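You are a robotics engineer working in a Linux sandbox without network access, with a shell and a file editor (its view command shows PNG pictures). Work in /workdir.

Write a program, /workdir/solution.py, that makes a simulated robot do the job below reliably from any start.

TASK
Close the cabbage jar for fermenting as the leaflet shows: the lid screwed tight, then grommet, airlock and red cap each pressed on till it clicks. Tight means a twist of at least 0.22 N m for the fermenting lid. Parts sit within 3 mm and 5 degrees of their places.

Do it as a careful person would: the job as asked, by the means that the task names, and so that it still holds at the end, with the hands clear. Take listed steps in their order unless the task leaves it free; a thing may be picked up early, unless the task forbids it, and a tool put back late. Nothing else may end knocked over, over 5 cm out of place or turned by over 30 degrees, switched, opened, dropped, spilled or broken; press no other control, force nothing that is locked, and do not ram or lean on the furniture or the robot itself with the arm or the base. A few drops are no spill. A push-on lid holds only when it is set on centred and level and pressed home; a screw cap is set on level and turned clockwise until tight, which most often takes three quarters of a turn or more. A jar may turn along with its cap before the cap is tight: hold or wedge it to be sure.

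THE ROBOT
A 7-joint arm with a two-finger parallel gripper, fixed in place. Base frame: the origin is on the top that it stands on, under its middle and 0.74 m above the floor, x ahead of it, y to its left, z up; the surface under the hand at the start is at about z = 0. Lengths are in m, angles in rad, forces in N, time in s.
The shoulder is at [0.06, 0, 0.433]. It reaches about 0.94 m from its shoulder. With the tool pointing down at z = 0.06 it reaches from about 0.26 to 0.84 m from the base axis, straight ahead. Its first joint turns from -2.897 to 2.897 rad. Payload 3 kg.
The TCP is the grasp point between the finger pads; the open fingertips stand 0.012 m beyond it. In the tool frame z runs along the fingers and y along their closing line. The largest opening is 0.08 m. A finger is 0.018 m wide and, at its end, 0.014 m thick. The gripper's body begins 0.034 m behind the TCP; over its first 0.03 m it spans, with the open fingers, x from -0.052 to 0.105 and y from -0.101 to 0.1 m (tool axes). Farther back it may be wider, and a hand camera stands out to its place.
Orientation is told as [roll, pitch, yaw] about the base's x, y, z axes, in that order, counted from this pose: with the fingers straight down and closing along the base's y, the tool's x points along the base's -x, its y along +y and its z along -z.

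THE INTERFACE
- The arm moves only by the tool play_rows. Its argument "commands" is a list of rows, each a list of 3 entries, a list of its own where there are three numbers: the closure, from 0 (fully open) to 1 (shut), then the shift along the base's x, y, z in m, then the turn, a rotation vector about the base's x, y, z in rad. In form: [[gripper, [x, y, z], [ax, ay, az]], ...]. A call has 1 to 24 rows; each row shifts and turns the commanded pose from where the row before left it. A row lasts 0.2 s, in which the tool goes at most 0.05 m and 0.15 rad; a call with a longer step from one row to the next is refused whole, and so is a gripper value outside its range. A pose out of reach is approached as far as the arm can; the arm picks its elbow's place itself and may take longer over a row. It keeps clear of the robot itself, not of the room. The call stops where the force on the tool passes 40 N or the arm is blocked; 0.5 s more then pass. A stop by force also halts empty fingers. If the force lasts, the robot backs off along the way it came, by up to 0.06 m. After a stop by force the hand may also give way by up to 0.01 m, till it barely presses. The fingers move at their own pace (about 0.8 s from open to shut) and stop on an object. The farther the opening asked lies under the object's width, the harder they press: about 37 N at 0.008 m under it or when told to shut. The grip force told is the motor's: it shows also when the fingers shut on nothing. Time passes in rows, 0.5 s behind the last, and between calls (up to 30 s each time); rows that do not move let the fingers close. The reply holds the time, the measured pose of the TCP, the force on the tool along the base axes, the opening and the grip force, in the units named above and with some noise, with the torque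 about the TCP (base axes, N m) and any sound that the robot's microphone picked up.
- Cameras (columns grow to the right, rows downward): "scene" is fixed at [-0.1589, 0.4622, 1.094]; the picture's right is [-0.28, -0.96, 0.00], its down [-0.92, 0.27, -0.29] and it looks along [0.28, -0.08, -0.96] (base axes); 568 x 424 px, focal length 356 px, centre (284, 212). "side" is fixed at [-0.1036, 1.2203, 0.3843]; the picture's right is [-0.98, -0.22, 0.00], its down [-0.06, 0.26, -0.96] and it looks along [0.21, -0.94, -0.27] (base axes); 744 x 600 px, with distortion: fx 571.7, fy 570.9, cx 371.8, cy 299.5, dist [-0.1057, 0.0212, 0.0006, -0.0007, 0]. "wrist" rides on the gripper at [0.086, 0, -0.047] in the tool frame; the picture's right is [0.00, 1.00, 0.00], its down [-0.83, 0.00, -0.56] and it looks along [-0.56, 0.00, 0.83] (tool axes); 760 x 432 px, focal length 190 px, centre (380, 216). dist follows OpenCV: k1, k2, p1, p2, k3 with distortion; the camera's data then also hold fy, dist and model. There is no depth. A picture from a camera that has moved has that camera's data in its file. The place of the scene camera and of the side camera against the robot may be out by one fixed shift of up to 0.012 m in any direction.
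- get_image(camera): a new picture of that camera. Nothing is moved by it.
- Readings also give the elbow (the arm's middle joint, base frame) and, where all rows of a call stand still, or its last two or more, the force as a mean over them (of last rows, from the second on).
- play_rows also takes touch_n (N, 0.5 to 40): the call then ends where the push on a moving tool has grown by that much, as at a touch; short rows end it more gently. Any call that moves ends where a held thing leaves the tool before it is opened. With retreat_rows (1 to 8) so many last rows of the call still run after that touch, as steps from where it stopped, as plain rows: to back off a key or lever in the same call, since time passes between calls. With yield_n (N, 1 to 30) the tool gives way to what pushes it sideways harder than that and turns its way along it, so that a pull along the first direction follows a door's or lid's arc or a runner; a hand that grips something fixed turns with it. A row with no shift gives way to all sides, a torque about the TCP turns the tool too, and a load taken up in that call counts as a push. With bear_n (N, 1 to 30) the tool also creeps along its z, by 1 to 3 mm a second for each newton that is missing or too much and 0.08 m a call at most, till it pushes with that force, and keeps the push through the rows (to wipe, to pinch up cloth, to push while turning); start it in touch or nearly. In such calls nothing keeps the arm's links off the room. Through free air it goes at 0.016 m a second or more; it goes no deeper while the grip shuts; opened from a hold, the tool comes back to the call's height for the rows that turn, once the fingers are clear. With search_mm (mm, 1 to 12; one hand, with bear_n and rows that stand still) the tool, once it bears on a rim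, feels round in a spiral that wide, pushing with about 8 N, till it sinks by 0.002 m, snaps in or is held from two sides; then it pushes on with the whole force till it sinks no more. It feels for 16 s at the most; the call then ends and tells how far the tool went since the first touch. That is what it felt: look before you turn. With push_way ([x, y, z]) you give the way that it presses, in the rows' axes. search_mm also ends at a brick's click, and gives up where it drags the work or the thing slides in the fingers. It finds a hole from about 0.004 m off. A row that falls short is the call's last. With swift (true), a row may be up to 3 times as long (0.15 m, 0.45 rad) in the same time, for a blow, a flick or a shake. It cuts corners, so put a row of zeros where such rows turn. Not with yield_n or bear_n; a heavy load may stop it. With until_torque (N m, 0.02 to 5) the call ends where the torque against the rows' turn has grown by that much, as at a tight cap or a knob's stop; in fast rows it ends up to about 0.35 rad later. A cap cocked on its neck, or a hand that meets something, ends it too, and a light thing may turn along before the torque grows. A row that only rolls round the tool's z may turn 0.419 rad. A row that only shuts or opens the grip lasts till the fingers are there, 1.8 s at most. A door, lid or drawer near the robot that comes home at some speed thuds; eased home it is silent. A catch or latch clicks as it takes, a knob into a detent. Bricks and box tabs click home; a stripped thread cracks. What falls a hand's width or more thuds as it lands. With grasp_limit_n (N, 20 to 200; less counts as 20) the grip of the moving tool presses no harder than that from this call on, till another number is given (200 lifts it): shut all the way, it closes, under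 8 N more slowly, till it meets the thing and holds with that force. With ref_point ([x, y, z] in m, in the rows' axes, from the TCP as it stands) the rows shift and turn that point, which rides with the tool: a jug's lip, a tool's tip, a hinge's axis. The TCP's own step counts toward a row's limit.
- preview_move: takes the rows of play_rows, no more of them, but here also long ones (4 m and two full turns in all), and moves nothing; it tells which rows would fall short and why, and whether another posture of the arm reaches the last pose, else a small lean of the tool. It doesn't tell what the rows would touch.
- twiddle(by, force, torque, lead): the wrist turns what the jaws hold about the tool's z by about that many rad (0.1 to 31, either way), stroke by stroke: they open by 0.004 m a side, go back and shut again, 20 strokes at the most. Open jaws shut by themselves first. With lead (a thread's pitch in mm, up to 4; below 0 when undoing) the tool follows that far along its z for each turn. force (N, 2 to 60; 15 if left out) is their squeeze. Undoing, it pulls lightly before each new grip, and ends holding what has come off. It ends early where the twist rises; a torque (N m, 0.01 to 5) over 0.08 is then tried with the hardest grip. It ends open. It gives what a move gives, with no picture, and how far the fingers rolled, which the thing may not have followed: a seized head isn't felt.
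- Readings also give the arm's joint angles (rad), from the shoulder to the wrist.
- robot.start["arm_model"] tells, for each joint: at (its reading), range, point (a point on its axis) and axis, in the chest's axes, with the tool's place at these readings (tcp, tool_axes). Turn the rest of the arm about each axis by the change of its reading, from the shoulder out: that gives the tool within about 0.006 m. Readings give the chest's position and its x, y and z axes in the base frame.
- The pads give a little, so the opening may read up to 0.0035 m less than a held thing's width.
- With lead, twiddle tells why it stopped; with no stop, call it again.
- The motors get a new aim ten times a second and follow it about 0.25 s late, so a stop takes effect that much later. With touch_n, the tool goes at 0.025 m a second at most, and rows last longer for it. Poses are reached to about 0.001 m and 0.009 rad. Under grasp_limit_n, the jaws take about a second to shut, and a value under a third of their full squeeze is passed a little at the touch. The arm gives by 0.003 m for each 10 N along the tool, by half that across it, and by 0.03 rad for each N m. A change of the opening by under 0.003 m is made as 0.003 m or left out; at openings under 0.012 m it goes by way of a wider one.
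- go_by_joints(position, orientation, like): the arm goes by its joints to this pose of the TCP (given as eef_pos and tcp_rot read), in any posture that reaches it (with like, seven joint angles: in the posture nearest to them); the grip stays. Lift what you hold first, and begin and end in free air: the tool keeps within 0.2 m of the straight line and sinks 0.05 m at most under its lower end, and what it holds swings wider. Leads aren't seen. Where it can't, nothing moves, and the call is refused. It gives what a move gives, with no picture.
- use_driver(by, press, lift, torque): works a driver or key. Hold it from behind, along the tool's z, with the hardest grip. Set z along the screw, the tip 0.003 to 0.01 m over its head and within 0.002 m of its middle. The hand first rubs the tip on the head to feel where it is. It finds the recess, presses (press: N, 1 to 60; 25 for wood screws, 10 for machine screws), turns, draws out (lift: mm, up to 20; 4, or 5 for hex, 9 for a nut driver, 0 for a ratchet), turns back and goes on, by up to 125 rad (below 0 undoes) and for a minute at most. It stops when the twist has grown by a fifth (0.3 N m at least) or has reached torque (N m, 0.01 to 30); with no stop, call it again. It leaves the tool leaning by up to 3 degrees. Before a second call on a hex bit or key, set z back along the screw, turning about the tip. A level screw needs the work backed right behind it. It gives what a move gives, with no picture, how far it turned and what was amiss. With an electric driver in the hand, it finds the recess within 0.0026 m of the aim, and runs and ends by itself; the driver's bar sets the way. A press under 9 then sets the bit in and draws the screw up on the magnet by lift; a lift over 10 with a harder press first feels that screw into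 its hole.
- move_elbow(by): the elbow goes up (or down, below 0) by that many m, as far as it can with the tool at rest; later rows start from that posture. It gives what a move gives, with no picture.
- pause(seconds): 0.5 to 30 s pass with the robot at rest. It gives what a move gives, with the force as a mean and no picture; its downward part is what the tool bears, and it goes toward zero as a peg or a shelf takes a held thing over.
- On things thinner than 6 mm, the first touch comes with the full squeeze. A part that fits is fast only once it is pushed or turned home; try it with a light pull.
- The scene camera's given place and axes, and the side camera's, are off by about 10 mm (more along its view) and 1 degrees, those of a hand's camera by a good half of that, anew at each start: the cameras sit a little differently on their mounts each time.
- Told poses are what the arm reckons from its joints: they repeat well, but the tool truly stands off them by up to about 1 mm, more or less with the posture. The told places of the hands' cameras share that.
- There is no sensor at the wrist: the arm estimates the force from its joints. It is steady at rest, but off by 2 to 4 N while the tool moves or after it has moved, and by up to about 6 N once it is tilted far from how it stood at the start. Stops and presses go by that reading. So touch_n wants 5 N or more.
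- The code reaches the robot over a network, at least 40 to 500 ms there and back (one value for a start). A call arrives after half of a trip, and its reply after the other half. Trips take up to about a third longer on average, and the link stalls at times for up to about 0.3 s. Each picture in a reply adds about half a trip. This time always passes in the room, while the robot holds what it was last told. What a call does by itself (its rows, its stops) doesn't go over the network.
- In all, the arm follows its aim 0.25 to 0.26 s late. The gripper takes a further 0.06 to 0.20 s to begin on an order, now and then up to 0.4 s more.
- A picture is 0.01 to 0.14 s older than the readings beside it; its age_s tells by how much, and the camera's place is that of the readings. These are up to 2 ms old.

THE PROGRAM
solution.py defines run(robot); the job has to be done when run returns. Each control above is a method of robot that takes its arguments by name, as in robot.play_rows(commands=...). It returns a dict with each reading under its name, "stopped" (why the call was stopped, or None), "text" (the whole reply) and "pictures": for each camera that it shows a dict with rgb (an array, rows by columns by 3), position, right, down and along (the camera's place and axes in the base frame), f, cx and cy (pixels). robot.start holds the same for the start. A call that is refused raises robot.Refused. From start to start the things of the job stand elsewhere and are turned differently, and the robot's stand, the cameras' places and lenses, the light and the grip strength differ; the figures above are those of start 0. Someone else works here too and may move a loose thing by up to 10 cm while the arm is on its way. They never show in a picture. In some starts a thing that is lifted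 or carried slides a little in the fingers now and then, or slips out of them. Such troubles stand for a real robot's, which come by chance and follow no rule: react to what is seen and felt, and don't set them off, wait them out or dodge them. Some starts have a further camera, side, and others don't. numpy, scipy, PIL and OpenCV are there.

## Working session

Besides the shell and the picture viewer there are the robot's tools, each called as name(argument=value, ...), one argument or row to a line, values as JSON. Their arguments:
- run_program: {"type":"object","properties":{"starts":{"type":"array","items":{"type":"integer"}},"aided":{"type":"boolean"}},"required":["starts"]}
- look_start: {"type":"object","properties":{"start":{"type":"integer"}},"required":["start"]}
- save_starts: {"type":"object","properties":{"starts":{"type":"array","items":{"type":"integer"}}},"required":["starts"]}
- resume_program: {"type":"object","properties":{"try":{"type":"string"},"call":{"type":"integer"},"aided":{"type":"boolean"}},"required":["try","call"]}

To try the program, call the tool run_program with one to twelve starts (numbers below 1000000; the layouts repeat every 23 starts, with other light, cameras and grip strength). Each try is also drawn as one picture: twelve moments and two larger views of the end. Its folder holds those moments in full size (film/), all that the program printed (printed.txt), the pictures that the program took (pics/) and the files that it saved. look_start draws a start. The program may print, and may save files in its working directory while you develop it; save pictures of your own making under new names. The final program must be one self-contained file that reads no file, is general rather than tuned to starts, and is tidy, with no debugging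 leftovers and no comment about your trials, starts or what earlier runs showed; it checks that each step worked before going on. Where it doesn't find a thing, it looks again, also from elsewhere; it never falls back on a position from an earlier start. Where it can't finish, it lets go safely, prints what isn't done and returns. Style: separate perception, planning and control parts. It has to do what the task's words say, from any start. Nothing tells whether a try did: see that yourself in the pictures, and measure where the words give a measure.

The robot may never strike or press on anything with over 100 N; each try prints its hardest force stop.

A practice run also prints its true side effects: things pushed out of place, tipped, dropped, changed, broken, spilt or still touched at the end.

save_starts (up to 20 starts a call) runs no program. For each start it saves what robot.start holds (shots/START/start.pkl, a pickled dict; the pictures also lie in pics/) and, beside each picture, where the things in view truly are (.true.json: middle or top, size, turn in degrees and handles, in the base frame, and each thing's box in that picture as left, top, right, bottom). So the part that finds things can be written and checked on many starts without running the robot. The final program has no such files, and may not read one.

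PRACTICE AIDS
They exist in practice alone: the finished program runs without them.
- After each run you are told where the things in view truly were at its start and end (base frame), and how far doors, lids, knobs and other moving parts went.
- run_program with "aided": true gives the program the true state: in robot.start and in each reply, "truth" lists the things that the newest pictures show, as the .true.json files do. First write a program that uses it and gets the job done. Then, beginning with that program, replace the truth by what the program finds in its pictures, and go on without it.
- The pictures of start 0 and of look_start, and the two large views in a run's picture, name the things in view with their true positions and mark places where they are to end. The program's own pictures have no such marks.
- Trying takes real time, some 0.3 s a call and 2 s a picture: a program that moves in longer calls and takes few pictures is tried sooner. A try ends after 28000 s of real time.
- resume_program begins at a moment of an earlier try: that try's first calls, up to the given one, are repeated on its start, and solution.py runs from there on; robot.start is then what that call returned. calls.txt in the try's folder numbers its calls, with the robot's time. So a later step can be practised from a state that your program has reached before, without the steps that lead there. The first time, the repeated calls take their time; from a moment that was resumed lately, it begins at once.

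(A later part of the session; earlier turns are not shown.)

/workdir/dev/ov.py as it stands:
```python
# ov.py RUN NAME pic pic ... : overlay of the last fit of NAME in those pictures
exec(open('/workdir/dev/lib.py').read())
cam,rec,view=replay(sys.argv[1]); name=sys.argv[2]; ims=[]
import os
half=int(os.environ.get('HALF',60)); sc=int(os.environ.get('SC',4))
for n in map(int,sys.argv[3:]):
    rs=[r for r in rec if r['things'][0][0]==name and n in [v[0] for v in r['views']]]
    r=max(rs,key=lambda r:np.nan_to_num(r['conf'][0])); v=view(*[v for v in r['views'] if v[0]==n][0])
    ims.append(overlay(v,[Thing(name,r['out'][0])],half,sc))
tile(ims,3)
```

View /workdir/dev/v.png

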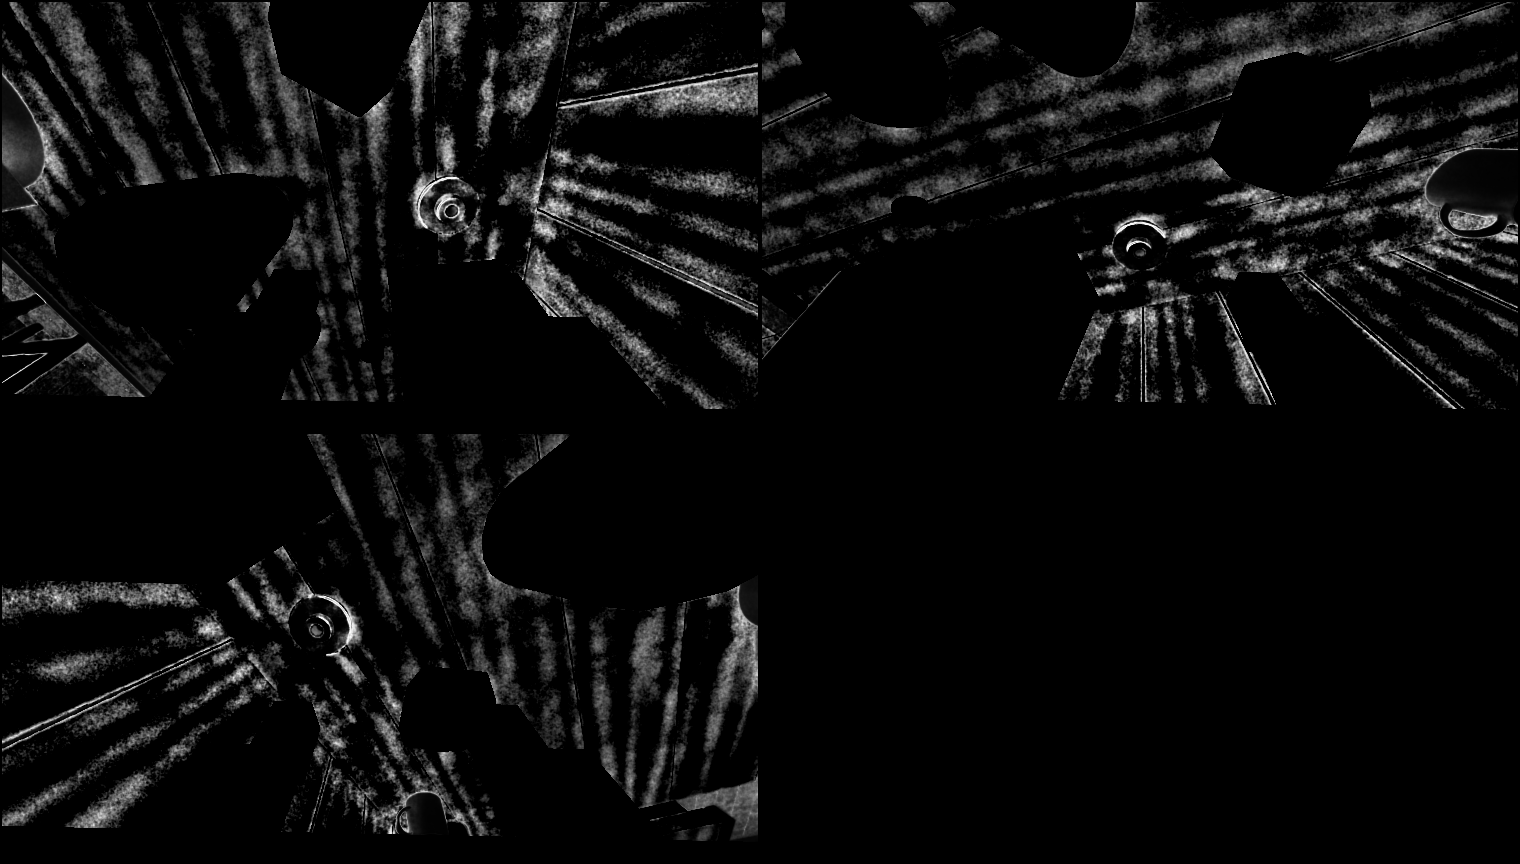

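```bash
cd /workdir; HALF=60 SC=4 python3 dev/ov.py 048_start22 grommet 50 51 52 53 54 55
```

```text
(no output)
```

View /workdir/dev/v.png

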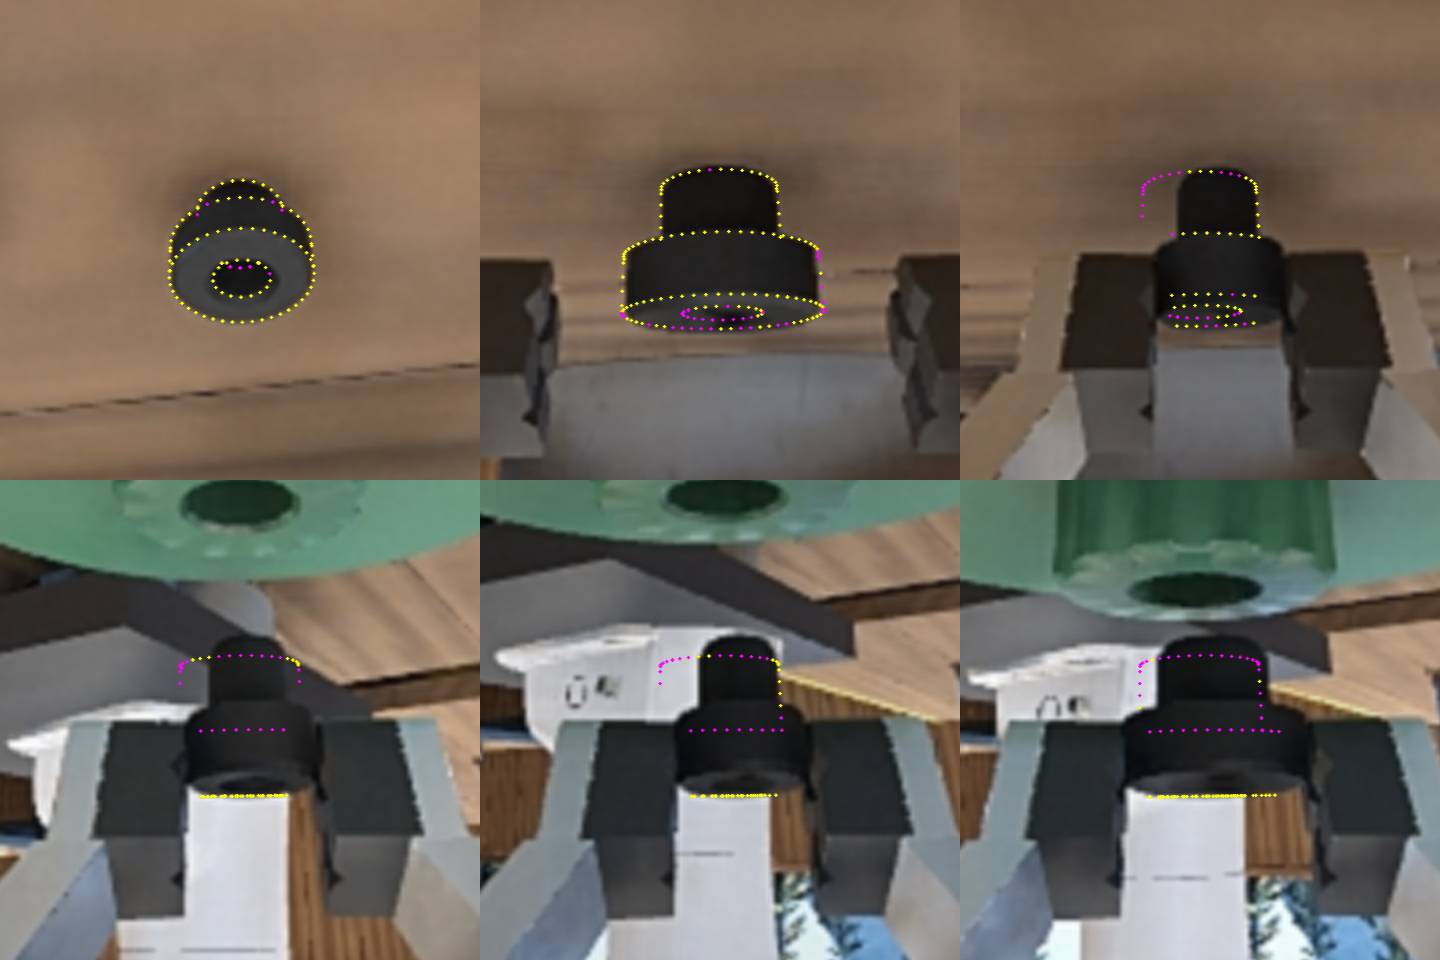

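```bash
cd /workdir; wc -l src/*.py; cat src/a_geometry.py src/a_world.py
```

```text
   96 src/a_geometry.py
  111 src/a_world.py
  118 src/b1_view.py
   93 src/b2_find.py
  133 src/b3_fit.py
  150 src/b4_scene.py
  108 src/c_kin.py
  162 src/c_plan.py
  187 src/c_tasks.py
   37 src/c_views.py
  153 src/d_arm.py
  422 src/e_job.py
 1770 total
"""Closes the cabbage jar as its leaflet shows.

Order of assembly: follower, weight, gasket, lid, grommet, airlock, bell, red cap.
The file has five parts: geometry, perception, planning, control and the job itself.
Poses are 4 x 4 matrices in the base frame; lengths are in metres.
"""
from contextlib import suppress
from dataclasses import dataclass, replace
from functools import cached_property
from itertools import pairwise, product

import cv2
import numpy as np
from scipy.spatial.transform import Rotation

# =============================================================================
# Geometry
# =============================================================================

UP = np.array([0.0, 0.0, 1.0])
TOOL_DOWN = np.diag([-1.0, 1.0, -1.0])


def unit(v):
    v = np.asarray(v, float)
    return v / np.maximum(np.linalg.norm(v, axis=-1, keepdims=True), 1e-12)


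def rotation(vector):
    return Rotation.from_rotvec(vector).as_matrix()


def rotation_vector(matrix):
    return Rotation.from_matrix(matrix).as_rotvec()


def heading(angle):
    return np.array([np.cos(angle), np.sin(angle), 0.0])


def angle_between(a, b):
    return float(np.arccos(np.clip(unit(a) @ unit(b), -1.0, 1.0)))


def turn_onto(a, b):
    """The smallest rotation that takes direction a to direction b."""
    axis = np.cross(a, b)
    if np.linalg.norm(axis) < 1e-9:
        axis = np.cross(a, [0.3, 0.8, 0.5])
    return rotation(unit(axis) * angle_between(a, b))


def pose(position=(0, 0, 0), axes=None):
    matrix = np.eye(4)
    matrix[:3, 3] = position
    if axes is not None:
        matrix[:3, :3] = axes
    return matrix


def inverse(matrix):
    return pose(-matrix[:3, :3].T @ matrix[:3, 3], matrix[:3, :3].T)


def transform(matrix, points):
    return np.asarray(points) @ matrix[:3, :3].T + matrix[:3, 3]


def shifted(matrix, shift):
    return pose(matrix[:3, 3] + shift, matrix[:3, :3])


def spun(matrix, angle):
    """A pose turned about its own z axis."""
    return matrix @ pose(axes=rotation(UP * angle))


def pose_gap(a, b):
    """The shift and the turn, in base axes, that lead from pose a to pose b."""
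    return b[:3, 3] - a[:3, 3], rotation_vector(b[:3, :3] @ a[:3, :3].T)


def blend(a, b, share):
    shift, turn = pose_gap(a, b)
    return pose(a[:3, 3] + share * shift, rotation(share * turn) @ a[:3, :3])


def tilt_of(matrix):
    return angle_between(matrix[:3, 2], UP)


def circle(radius, height, count):
    angles = np.arange(count) * 2 * np.pi / count
    return np.c_[radius * np.cos(angles), radius * np.sin(angles), np.full(count, height)]


# Round things as stacked tubes (inner radius, outer radius, bottom, top) along their own z.
TUBES = {
    "jar": [(0.060, 0.0625, 0, 0.150), (0.060, 0.072, 0.126, 0.131), (0, 0.060, 0, 0.092)],
    "follower": [(0, 0.0575, 0, 0.006), (0, 0.008, 0.006, 0.045)],
    "weight": [(0.0088, 0.045, 0.002, 0.013), (0.0088, 0.0193, 0.013, 0.028)],
    "gasket": [(0.065, 0.072, 0.001, 0.0045)],
    "lid": [(0.0083, 0.0697, 0, 0.021), (0.0083, 0.0192, 0.021, 0.0372)],
    "grommet": [(0.005, 0.0078, 0.002, 0.011), (0.005, 0.0125, 0.011, 0.0178)],
    "airlock": [(0, 0.0047, 0, 0.018), (0, 0.0178, 0.018, 0.078)],
    "bell": [(0, 0.0103, 0.0005, 0.035)],
    "cap": [(0, 0.021, 0.001, 0.012)],
}
# Other things as boxes (lower corner, upper corner) in their own axes; the wall's are the leaflet's.
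BOXES = {
    "block": [((-0.060, -0.025, 0), (0.060, 0.025, 0.024))],
    "rest": [((-0.085, -0.050, 0), (0.085, 0.050, 0.004)),
             ((-0.045, -0.070, 0), (-0.035, 0.070, 0.016)),
             ((0.035, -0.070, 0), (0.045, 0.070, 0.016))],
    "leaflet": [((-0.21, -0.0965, 0), (0.21, 0.0965, 0.265))],
    "wall": [((-3, 0.18, -1), (3, 1, 0.6))],
}
# The leaflet's face leans back from the front of its box to a ridge at this y.
LEAFLET_RIDGE = 0.056
# The robot's own stand: plate and foot, then pedestal, column and camera pole as (x, y, tube).
STAND_BOXES = [((-0.195, -0.120, 0.07), (0.146, 0.220, 0.10)), ((-0.095, -0.095, 0.10), (0.10, 0.095, 0.19))]
STAND_TUBES = [(0, 0, (0, 0.12, 0, 0.07)), (0.06, 0, (0, 0.075, 0.1, 0.38)), (-0.16, 0.19, (0, 0.045, 0.1, 1.3))]
SHOULDER_RADIUS = 0.12
# A finger as boxes: half width, inner and outer face from the pad, and extent along the tool's z.
FINGER_BOXES = [(0.0095, -0.001, 0.0145, -0.010, 0.0125), (0.011, 0.002, 0.027, -0.034, -0.008)]

ORDER = ["follower", "weight", "gasket", "lid", "grommet", "airlock", "bell", "cap"]
# Height of each part's lower end over the table once it is in its place.
SEAT = {"follower": 0.092, "weight": 0.0975, "gasket": 0.130, "lid": 0.134,
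        "grommet": 0.162, "airlock": 0.162, "bell": 0.190, "cap": 0.231}
INSIDE = ("follower", "weight")
REST_HEIGHT = 0.016
BLOCK_HOLE_FLOOR = 0.006
FARTHEST, EASY_REACH = 1.05, 0.47


def length_of(name):
    return max(tube[3] for tube in TUBES[name])


def radius_of(name):
    return max(tube[1] for tube in TUBES[name])


@dataclass(eq=False)
class Thing:
    name: str
    pose: np.ndarray
    doubt: float = 0.0

    @property
    def foot(self):
        return self.pose[:3, 3]

    @property
    def axis(self):
        return self.pose[:3, 2]

    @property
    def middle(self):
        return self.foot + (self.axis * length_of(self.name) / 2 if self.name in TUBES else 0)


def stands_upright(thing):
    return tilt_of(thing.pose) < 0.6


def box_corners(box):
    return np.array(np.meshgrid(*np.transpose(box))).reshape(3, -1).T


def leaflet_face():
    (left, front, _), (right, _, top) = BOXES["leaflet"][0]
    return np.array([[left, front, 0], [right, front, 0], [right, LEAFLET_RIDGE, top], [left, LEAFLET_RIDGE, top]])


def tube_distance(points, tube):
    inner, outer, bottom, top = tube
    radius = np.hypot(points[..., 0], points[..., 1])
    across = np.maximum(radius - outer, inner - radius) if inner else radius - outer
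    along = np.maximum(points[..., 2] - top, bottom - points[..., 2])
    return np.hypot(np.maximum(across, 0), np.maximum(along, 0)) + np.minimum(np.maximum(across, along), 0)


def box_distance(points, box):
    beyond = np.maximum(box[0] - points, points - box[1])
    return np.linalg.norm(np.maximum(beyond, 0), axis=-1) + np.minimum(beyond.max(-1), 0)


def thing_distance(points, thing):
    local = transform(inverse(thing.pose), points)
    if thing.name in TUBES:
        distance = np.min([tube_distance(local, tube) for tube in TUBES[thing.name]], axis=0)
    else:
        distance = np.min([box_distance(local, box) for box in BOXES[thing.name]], axis=0)
    if thing.name == "leaflet":
        foot, _, _, ridge = leaflet_face()
        distance = np.maximum(distance, (local - foot) @ unit(np.cross([1, 0, 0], ridge - foot)))
    return distance - thing.doubt


def stand_distance(points):
    distances = [box_distance(points, box) for box in STAND_BOXES]
    distances += [tube_distance(points - [x, y, 0], tube) for x, y, tube in STAND_TUBES]
    return np.min(distances, axis=0)
```

```bash
cd /workdir; cat src/b1_view.py src/b2_find.py
```

```text
# =============================================================================
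# Perception
# =============================================================================

class Camera:
    """The hand camera: its lens, its told place on the tool and a measured correction of that."""

    def __init__(self, picture, tool):
        focal = picture["f"]
        self.lens = np.array([[focal, 0, picture["cx"] - 0.5], [0, focal, picture["cy"] - 0.5], [0, 0, 1]])
        self.told_mount = inverse(tool) @ self.told_pose(picture)
        self.correction = np.eye(4)

    @staticmethod
    def told_pose(picture):
        axes = np.array([picture["right"], picture["down"], picture["along"]]).T
        return pose(picture["position"], Rotation.from_matrix(axes).as_matrix())

    @property
    def mount(self):
        return self.told_mount @ self.correction

    def pixels(self, points):
        """Pixels of points that are given in the camera's own axes."""
        return points[..., :2] / np.maximum(points[..., 2:], 0.005) * self.lens[0, 0] + self.lens[:2, 2]


class Grid:
    """Cells on a level plane; columns run along x and rows along y."""

    def __init__(self, middle, half_width, step):
        count = 2 * int(half_width / step) + 1
        self.step, self.size = step, (count, count)
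        self.corner = np.asarray(middle, float)[:2] - step * (count // 2)
        self.x, self.y = np.meshgrid(*(self.corner[:, None] + step * np.arange(count)))

    def points(self, height):
        return np.dstack([self.x, self.y, np.full_like(self.x, height)])


class View:
    """One picture of the hand camera."""

    def __init__(self, camera, picture, opening):
        self.camera = camera
        self.opening = opening
        self.tool = camera.told_pose(picture) @ inverse(camera.told_mount)
        self.rgb = cv2.GaussianBlur(picture["rgb"].astype(np.float32), (0, 0), 0.6)
        self.shape = self.rgb.shape[:2]

    @property
    def pose(self):
        return self.tool @ self.camera.mount

    @property
    def eye(self):
        return self.pose[:3, 3]

    def project(self, points):
        return self.camera.pixels(transform(inverse(self.pose), points))

    def unhidden(self, hulls=(), margin=2):
        """1 where the picture shows neither the gripper nor one of the given convex bodies."""
        boxes = [((-0.02, -0.3, -0.08), (0.023, 0.3, -0.0335))]
        for side in (-1, 1):
            for half, inner, outer, low, high in FINGER_BOXES:
                faces = side * (self.opening / 2 + np.array([inner, outer]))
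                boxes.append(((-half, faces[0], low), (half, faces[1], high)))
        mask = np.ones(self.shape, np.uint8)
        for corners in [transform(self.tool, box_corners(box)) for box in boxes] + list(hulls):
            cv2.fillConvexPoly(mask, cv2.convexHull(self._outline(corners)), 0)
        return cv2.erode(mask, np.ones((2 * margin + 1,) * 2), borderValue=0).astype(np.float32)

    def _outline(self, corners):
        """Pixels that span the part of a convex body that lies before the camera."""
        local = transform(inverse(self.pose), corners)
        before, behind = local[local[:, 2] > 0.01], local[local[:, 2] <= 0.01]
        share = (before[:, None, 2:] - 0.01) / (before[:, None, 2:] - behind[:, 2:])
        cuts = (before[:, None] + share * (behind - before[:, None])).reshape(-1, 3)
        pixels = self.camera.pixels(np.vstack([before, cuts]))
        return pixels.round().astype(np.int32) if len(pixels) else np.full((1, 2), -9, np.int32)

    @cached_property
    def beside_gripper(self):
        return self.unhidden()

    @cached_property
    def tints(self):
        """Brightness, redness and blueness of each pixel, as logarithms against the wood around it."""
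        colours = np.log(self.rgb + 12) @ np.array([[1 / 3, 1, 0], [1 / 3, -1, -1], [1 / 3, 0, 1]], np.float32)
        small = colours[::6, ::6]
        wood = self.beside_gripper[::6, ::6] * (small[..., 1] > small[..., 2] + 0.15)
        usual = np.median(small[wood > 0] if wood.any() else small.reshape(-1, 3), axis=0)
        weight = wood * np.exp(-(((small - usual) / (0.45, 0.12, 0.16)) ** 2).sum(-1)).astype(np.float32)
        sums = cv2.GaussianBlur(np.dstack([(small - usual) * weight[..., None], weight]), (0, 0), 7)
        return colours - cv2.resize(usual + sums[..., :3] / (sums[..., 3:] + 0.02), self.shape[::-1])

    def likeness(self, tint):
        """How much of each pixel, from 0 to 1, could be a thing of this tint."""
        scale = np.array([0.25, 0.07, 0.05], np.float32)
        seen, wanted = self.tints / scale, np.array(tint, np.float32) / scale
        strength = np.linalg.norm(wanted)
        share = np.clip(seen @ wanted / strength ** 2, 0, 1.5)
        astray = np.linalg.norm(seen - share[..., None] * wanted, axis=-1) / (1 + 0.25 * share * strength)
        return (np.minimum(share / 0.8, 1) * np.exp(-astray ** 2 / 2)).astype(np.float32)

    def from_above(self, image, grid, height):
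        """The image as it falls on a level plane, sampled on a grid."""
        plane = np.array([[grid.step, 0, grid.corner[0]], [0, grid.step, grid.corner[1]], [0, 0, height], [0, 0, 1]])
        homography = self.camera.lens @ (inverse(self.pose) @ plane)[:3]
        return cv2.warpPerspective(image, homography, grid.size, flags=cv2.INTER_LINEAR | cv2.WARP_INVERSE_MAP)

    def steepness(self, grid, height):
        """A weight for each cell: high right under the camera, zero behind it."""
        rays = grid.points(height) - self.eye
        return (rays @ self.pose[:3, 2] > 0.02) * (rays[..., 2] ** 2 / (rays ** 2).sum(-1)) ** 2


# How a thing looks: its tint against the wood, and the heights of its own at which that shows best.
LOOKS = {
    "leaflet": ((0.50, -0.18, 0.17), (-0.02, 0.02, 0.09, 0.17, 0.245, 0.285)),
    "jar": ((0.47, -0.21, -0.05), (0.090,)),
    "lid": ((-0.05, -0.56, 0.00), (0.020,)),
    "follower": ((0.63, -0.19, 0.21), (0.004,)),
    "cap": ((-0.12, 0.73, 0.17), (0.010,)),
    "bell": ((0.10, -0.56, 0.46), (0.015, 0.032)),
    "gasket": ((0.02, 0.28, -0.15), (0.003,)),
    "rest": ((0.34, -0.04, -0.04), (0.003, 0.014)),
    "block": ((0.34, -0.03, -0.06), (0.022,)),
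    "weight": ((-0.14, 0.03, 0.09), (0.012,)),
    "airlock": ((0.55, -0.23, 0.23), (0.030, 0.060)),
    "grommet": ((-0.90, -0.17, 0.20), (0.015,)),
}


STANDS_ON = {("rest", "gasket"), ("gasket", "rest"), ("airlock", "block")}


def hull_of(thing):
    if thing.name in TUBES:
        points = [circle(outer, z, 16) for _, outer, bottom, top in TUBES[thing.name] for z in (bottom, top)]
    elif thing.name == "leaflet":
        points = [leaflet_face(), box_corners(BOXES["leaflet"][0]) * (1, 1, 0)]
    else:
        points = [box_corners(box) for box in BOXES[thing.name]]
    return transform(thing.pose, np.vstack(points))


def lying(name, direction):
    """The pose of a round part that lies on the table with its middle over the origin."""
    axes = rotation(UP * direction) @ rotation([0, np.pi / 2, 0])
    return pose(UP * radius_of(name) - axes[:, 2] * length_of(name) / 2, axes)


def evidence(views, name, grid, heights, hulls):
    """For each height, how much the views agree that the thing's tint fills each cell."""
    totals, weights = np.zeros((2, len(heights)) + grid.x.shape, np.float32)
    for view in views:
        unhidden = view.unhidden(hulls)
        image = np.dstack([view.likeness(LOOKS[name][0]) * unhidden, unhidden])
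        for total, weight, height in zip(totals, weights, heights):
            seen = view.from_above(image, grid, height) * view.steepness(grid, height)[..., None]
            total += seen[..., 0]
            weight += seen[..., 1]
    return totals / (weights + 0.03)


def top_shown(views, thing):
    """How much the views agree that a thing's tint is where the middle of its top should be."""
    grid = Grid(thing.foot, radius_of(thing.name) / 2, 0.002)
    return float(evidence(views, thing.name, grid, [thing.foot[2] + length_of(thing.name)], []).mean())


def cross_sections(thing, points, step):
    """Which points lie in a thing and which just around it; the leaflet counts as its flat face."""
    if thing.name == "leaflet":
        local, (foot, _, corner, ridge) = transform(inverse(thing.pose), points), leaflet_face()
        on_plane = np.abs((local - foot) @ unit(np.cross([1, 0, 0], ridge - foot))) < step
        beyond = np.max([np.abs(local[..., 0]) - corner[0], -local[..., 2], local[..., 2] - corner[2]], axis=0)
        return on_plane & (beyond < 0), on_plane & (beyond > 0) & (beyond < 0.04)
    distance = thing_distance(points, thing)
    return distance < step / 4, (distance > 0.004) & (distance < 0.004 + max(0.010, 3 * step))


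def locate(views, name, stances, grid, others, count=1):
    """The best places for a thing in one of the given stances, each with a score up to 1.

    A place scores where the thing's tint fills its cross section and ends around it.
    """
    upright = stances[0][2, 2] > 0.5
    heights = stances[0][2, 3] + np.array(LOOKS[name][1] if upright else [0.0])
    hulls = [hull_of(other) for other in others] + [box_corners(box) for box in STAND_BOXES]
    layers = evidence(views, name, grid, heights, hulls)
    extent = max(np.hypot(*hull_of(Thing(name, stance))[:, :2].T).max() for stance in stances)
    window = Grid((0, 0), extent + 0.004 + max(0.010, 4 * grid.step), grid.step)
    best, best_stance = np.zeros(grid.x.shape), np.zeros(grid.x.shape, int)
    for number, stance in enumerate(stances):
        inside, around = cross_sections(Thing(name, stance), np.array([window.points(h) for h in heights]), grid.step)
        kernels = inside / inside.sum() - around / around.sum()
        scores = sum(cv2.filter2D(layer, -1, kernel) for layer, kernel in zip(layers, kernels))
        if name == "leaflet":
            scores *= grid.points(0) @ stance[:3, 1] > 0.3
        best_stance[scores > best] = number
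        best = np.maximum(best, scores)
    best *= (np.hypot(grid.x, grid.y) < FARTHEST) & (stand_distance(grid.points(0.05)) > 0.01)
    places = []
    for _ in range(count):
        cell = np.unravel_index(np.argmax(best), best.shape)
        places.append((Thing(name, shifted(stances[best_stance[cell]], grid.points(0)[cell])), float(best[cell])))
        best *= np.hypot(grid.x - grid.x[cell], grid.y - grid.y[cell]) > extent
    return places
```

```bash
cd /workdir; cat src/b3_fit.py src/b4_scene.py
```

```text
NO_FREEDOM = np.zeros((0, 6))
SLIDING = np.diag([0.01, 0.01, 0, 0, 0, 0])[:2]
SLIDING_AND_TURNING = np.diag([0.01, 0.01, 0, 0, 0, 0.15])[[0, 1, 5]]
LEANING = np.diag([0.01, 0.01, 0.002, 0.08, 0.08, 0])[:5]
MOUNT_FREEDOM = np.diag([0.006] * 3 + [0.012] * 3)


def sample(image, pixels):
    return cv2.remap(image, pixels.astype(np.float32), None, cv2.INTER_CUBIC if image.ndim == 3 else cv2.INTER_NEAREST)


def edges_of(name, eye, spacing):
    """Points on a thing's edges and outline as seen from an eye, with their directions, in its own axes."""
    points, directions, segments = [], [], []
    for inner, outer, bottom, top in TUBES.get(name, ()):
        for radius in filter(None, (inner, outer)):
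            for height in (bottom, top):
                points.append(circle(radius, height, int(np.clip(2 * np.pi * radius / spacing, 10, 60))))
                directions.append(unit(np.cross(UP, points[-1])))
        for side in (-1, 1):
            angle = np.arctan2(eye[1], eye[0]) + side * np.arccos(min(outer / np.hypot(*eye[:2]), 1))
            segments.append([outer * heading(angle) + UP * height for height in (bottom, top)])
    if name == "leaflet":
        segments = list(zip(leaflet_face(), np.roll(leaflet_face(), 1, axis=0)))
    for box in BOXES.get(name, ()) if name != "leaflet" else ():
        corners = box_corners(box)
        segments += [(a, b) for i, a in enumerate(corners) for b in corners[:i] if np.count_nonzero(a - b) == 1]
    for a, b in segments:
        count = int(min(np.linalg.norm(b - a) / spacing, 16))
        points.append(a + np.outer((np.arange(count) + 0.5) / max(count, 1), b - a))
        directions.append(np.tile(unit(b - a), (count, 1)))
    return np.vstack(points), np.vstack(directions)


def in_sight(points, eye, things):
    """Which points no thing hides from the eye."""
    rays = points[:, None] + unit(eye - points)[:, None] * np.geomspace(0.0015, 0.3, 26)[:, None]
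    rays = np.where(np.linalg.norm(rays - points[:, None], axis=-1, keepdims=True)
                    < np.linalg.norm(eye - points, axis=-1)[:, None, None], rays, eye)
    distances = [stand_distance(rays)] + [thing_distance(rays, replace(thing, doubt=0)) for thing in things]
    return np.min(distances, axis=(0, 2)) > -0.0002


@dataclass
class Match:
    """Edge points of a thing, in its own axes, and the lines on which one picture shows them."""
    view: View
    points: np.ndarray
    normals: np.ndarray
    offsets: np.ndarray
    weights: np.ndarray

    def misses(self, thing_pose):
        return (self.view.project(transform(thing_pose, self.points)) * self.normals).sum(1) - self.offsets


def match_edges(view, thing, others, reach):
    """Looks across each visible edge of a thing for the nearest strong change of colour."""
    pixel_size = np.linalg.norm(view.eye - thing.middle) / view.camera.lens[0, 0]
    points, directions = edges_of(thing.name, transform(inverse(thing.pose), view.eye), 2.5 * pixel_size)
    placed = transform(thing.pose, points)
    pixels = view.project(placed)
    along = unit(view.project(transform(thing.pose, points + 1e-4 * directions)) - pixels)
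    keep = (sample(view.beside_gripper, pixels[None])[0] > 0) & ((placed - view.eye) @ view.pose[:3, 2] > 0.02)
    keep[keep] = in_sight(placed[keep], view.eye, [thing, *others])
    if keep.sum() < 8:
        return None
    points, pixels, along = points[keep], pixels[keep], along[keep]
    normals = along[:, ::-1] * (1, -1)
    spread = float(np.clip(reach / pixel_size, 0.9, 9))
    steps = 0.5 * np.arange(-int(5 * spread) - 3, int(5 * spread) + 4)
    line = pixels[:, None] + steps[:, None] * normals[:, None]
    colours = np.mean([sample(view.rgb, line + aside * along[:, None]) for aside in (-1, 0, 1)], axis=0)
    change = np.gradient(colours, axis=1) / (colours.mean((1, 2), keepdims=True) + 30)
    change = np.linalg.norm(change - 0.5 * change.mean(2, keepdims=True), axis=2)
    before, middle, after = change[:, :-2], change[:, 1:-1], change[:, 2:]
    appeal = (middle >= np.maximum(before, after)) * middle * np.exp(-(steps[1:-1] / spread) ** 2 / 2)
    best = np.arange(len(points)), appeal.argmax(1)
    found = steps[1:-1][best[1]] + 0.25 * (before - after)[best] / np.minimum((before - 2 * middle + after)[best], -1e-6)
    weights = (appeal[best] > 0) * middle[best] ** 2 / (middle[best] ** 2 + 0.03 ** 2)
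    return Match(view, points, normals, (pixels * normals).sum(1) + np.where(weights > 0, found, 0), weights)


def nudged(thing, nudge):
    """A thing shifted and turned about its middle; a nudge is a shift and a rotation vector."""
    motion = pose(thing.middle + nudge[:3], rotation(nudge[3:])) @ pose(-thing.middle)
    return replace(thing, pose=motion @ thing.pose)


def fit(views, things, freedom, others=(), reach=0.005, jointly=False, camera_freedom=NO_FREEDOM):
    """Moves things, and the camera on its mount, until their edges lie on those in the pictures.

    A freedom has one row for each way of moving: a nudge of the size that may be expected.
    Returns the things and, for each, the share of its edges that the pictures confirm (NaN if it is hidden).
    """
    camera, first_correction = views[0].camera, views[0].camera.correction
    split = len(freedom) * (1 if jointly else len(things))

    def apply(amounts):
        nudge = amounts[split:] @ camera_freedom
        camera.correction = first_correction @ pose(nudge[:3], rotation(nudge[3:]))
        rows = np.resize(amounts[:split], (len(things), len(freedom)))
        return [nudged(thing, row @ freedom) for thing, row in zip(things, rows)]

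    def misses(amounts):
        return np.concatenate([match.misses(moved[i].pose) for moved in [apply(amounts)] for i, match in matches])

    amounts = np.zeros(split + len(camera_freedom))
    for spread in np.geomspace(reach, 0.0004, 7):
        moved = apply(amounts)
        matches = [(i, match_edges(view, thing, [*others, *moved[:i], *moved[i + 1:]], spread))
                   for i, thing in enumerate(moved) for view in views]
        matches = [(i, match) for i, match in matches if match]
        if not matches:
            return list(things), np.full(len(things), np.nan)
        trust = np.concatenate([match.weights * min(1, 25 / len(match.weights)) for _, match in matches])
        slopes = np.array([misses(amounts + step) for step in 0.01 * np.eye(len(amounts))])
        miss = misses(amounts)
        slopes, step = (slopes - miss) / 0.01, 0 * amounts
        for _ in range(6):
            left = miss + step @ slopes
            scale = max(0.4, np.median(np.abs(left)))
            weighted = slopes * trust / (scale ** 2 + left ** 2 / 2) / (1 + (left / scale / 3) ** 2)
            step = -np.linalg.solve(weighted @ slopes.T + np.eye(len(amounts)), weighted @ miss + amounts)
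        amounts = amounts + step
    moved = apply(amounts)
    confirmed, counts = np.zeros((2, len(things)))
    for i, match in matches:
        confirmed[i] += match.weights @ (np.abs(match.misses(moved[i].pose)) < 1)
        counts[i] += len(match.weights)
    return moved, confirmed / np.where(counts > 0, counts + 1, np.nan)


WHOLE_TABLE = Grid((0.4, 0), 0.95, 0.004)


def stances_of(name):
    """The ways in which a thing may rest on the table: lists of poses, each with its freedom."""
    if name in BOXES:
        angles = np.radians(np.arange(0, 360 if name == "leaflet" else 180, 5))
        return [([pose(axes=rotation(UP * angle)) for angle in angles], SLIDING_AND_TURNING)]
    on_side = [lying(name, angle) for angle in np.radians(np.arange(0, 360, 10))], SLIDING_AND_TURNING
    standing = [pose()], SLIDING
    return {"airlock": [on_side, ([pose(UP * BLOCK_HOLE_FLOOR)], LEANING)],
            "gasket": [([pose(UP * REST_HEIGHT)], SLIDING), standing],
            "bell": [standing, on_side]}.get(name, [standing])


def freedom_at_rest(thing):
    return SLIDING if tilt_of(thing.pose) < 0.01 else LEANING / 2 if stands_upright(thing) else SLIDING_AND_TURNING


def freedom_in_hand(tool, load):
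    """A held part may sink between the pads and swing about their closing line; the gasket may also droop.

    The outlines of cap and bell tell too little of a small swing to measure it.
    """
    across, closing, along = tool[:3, :3].T
    turns = [0.06 * closing] * (load.name not in ("cap", "bell")) + [0.1 * across] * (load.name == "gasket")
    rows = [np.r_[shift, 0, 0, 0] for shift in (0.001 * across, 0.0006 * closing, 0.002 * along, 0.004 * UP)]
    return np.array(rows + [np.r_[np.cross(turn, load.middle - tool[:3, 3]), turn] for turn in turns])


def rivals_in_hand(tool, load):
    """Poses into which a held part may have been squared up by the pads, or have slid or swung."""
    across, closing, _ = tool[:3, :3].T
    turns = [rotation(angle * closing) for angle in (-0.4, -0.2, 0.2, 0.4)]
    if load.name == "gasket":
        turns += [rotation(angle * across) for angle in (-0.5, -0.35, -0.2, 0.2, 0.35, 0.5)]
    else:
        turns.append(turn_onto(load.axis, load.axis - closing * (load.axis @ closing)))
    motions = [pose(tool[:3, 3], turn) @ pose(-tool[:3, 3]) for turn in turns] + [pose(-UP * 0.009)]
    return [replace(load, pose=motion @ load.pose) for motion in motions]


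def rivals_of(thing):
    """Starting poses for a fit: the given one, and those that are easily taken for it."""
    if thing.name == "jar":
        return [thing] + [replace(thing, pose=shifted(thing.pose, step)) for step in circle(0.01, 0, 6)]
    if thing.name == "airlock" and tilt_of(thing.pose) > 1:
        _, _, bottom, top = TUBES["airlock"][1]
        return [thing, replace(thing, pose=thing.pose @ pose(UP * (bottom + top), rotation([0, np.pi, 0])))]
    return [thing]


def is_hidden(view, thing, others):
    """Whether other things hide too much of a thing to measure it."""
    return in_sight(hull_of(thing), view.eye, others).mean() < 0.5


def tint_shown(views, thing, others):
    """How much of a round part's tint the views show where each of its sections should be."""
    likenesses, shares = [view.likeness(LOOKS[thing.name][0]) for view in views], []
    for inner, outer, bottom, top in TUBES[thing.name]:
        points, seen = transform(thing.pose, circle((inner + outer) / 2, (bottom + top) / 2, 36)), []
        for view, likeness in zip(views, likenesses):
            pixels = view.project(points)[None]
            keep = (sample(view.beside_gripper, pixels)[0] > 0) & in_sight(points, view.eye, others)
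            seen.extend(sample(likeness, pixels)[0][keep])
        shares += [np.mean(seen)] if seen else []
    return float(np.mean(shares)) if shares else 0.0


def best_fit(views, starts, freedom, others, reach):
    """Of several fits the one whose edges and tint agree best, and how well its edges are confirmed.

    The first start is the likeliest, so another has to beat it clearly.
    """
    fits = []
    for start in starts:
        (thing,), (confirmed,) = fit(views, [start], freedom, others, reach)
        confirmed = float(np.nan_to_num(confirmed))
        tint = tint_shown(views, thing, others) if len(starts) > 1 and thing.name != "jar" else 0
        fits.append((confirmed + tint + 0.06 * (not fits), thing, confirmed))
    return max(fits, key=lambda entry: entry[0])[1:]


def find(views, name, grid, others, stances=None, least=0.35):
    """The likeliest pose of a thing within a grid, or None if nothing there looks like it."""
    others = [other for other in others if other.name != "wall"]
    covers = [other for other in others if (name, other.name) not in STANDS_ON]
    found = []
    for poses, freedom in stances or stances_of(name):
        places = locate(views, name, poses, grid, covers, count=3)
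        for thing, score in places:
            if score > max(0.15, 0.6 * places[0][1]):
                thing, confirmed = best_fit(views, rivals_of(thing), freedom, others, max(0.006, 3 * grid.step - 0.004))
                found += [(score + confirmed, thing)] * bool(confirmed > least)
    return max(found, key=lambda entry: entry[0])[1] if found else None


def find_near(views, expected, others):
    """A part that is on the jar about where it is expected, perhaps askew or too high, or None."""
    if expected.name == "bell":
        return expected if top_shown(views, expected) > 0.3 else None
    thing, confirmed = best_fit(views, [expected], LEANING / 2, others, 0.005)
    if confirmed < 0.55 or (expected.name == "gasket" and tint_shown(views, thing, others) < 0.6):
        starts = [thing] + [nudged(expected, np.r_[UP * higher, 0, 0, 0]) for higher in (0.008, 0.016)]
        starts += [nudged(expected, np.r_[UP * 0.012, lean]) for lean in circle(0.2, 0, 6)]
        thing, confirmed = best_fit(views, starts, LEANING * 1.5, others, 0.010)
    return thing if confirmed > 0.35 else None


def calibrate(views):
    """Corrects the camera's mount so that all views agree on the plainest parts; tells if they do."""
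    (jar, _), = locate(views, "jar", [pose()], WHOLE_TABLE, [])
    located = [locate(views, name, [pose()], WHOLE_TABLE, [jar])[0] for name in ("lid", "follower", "cap", "bell")]
    marks = [thing for thing, score in located if score > 0.3]
    for reach in (0.012, 0.003) if marks else ():
        marks, confirmed = fit(views, marks, SLIDING, [jar], reach, camera_freedom=MOUNT_FREEDOM)
    return bool(marks) and (confirmed > 0.45).sum() >= 2


def sketch_table(views):
    """Rough places of the plainest things, enough to know where to look and what to keep clear of."""
    things = {}
    for name in ("leaflet", "jar", "lid", "follower", "cap", "gasket"):
        (thing, score), = locate(views, name, stances_of(name)[0][0], Grid((0.4, 0), 0.95, 0.008), [])
        if score > 0.25:
            things[name] = replace(thing, doubt=0.02)
    if "leaflet" in things:
        things["wall"] = Thing("wall", things["leaflet"].pose)
    return things


def read_table(views):
    """Everything that the views show of the job, by name."""
    things = {}
    for name in LOOKS:
        if name == "leaflet":
            grid = Grid((0.4, 0), 0.95, 0.01)
        elif name == "rest" and "gasket" in things:
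            grid = Grid(things["gasket"].foot, 0.11, 0.004)
        else:
            grid = WHOLE_TABLE
        thing = find(views, name, grid, things.values())
        if thing:
            things[name] = thing
    if "leaflet" in things:
        things["wall"] = Thing("wall", things["leaflet"].pose)
    return things
```

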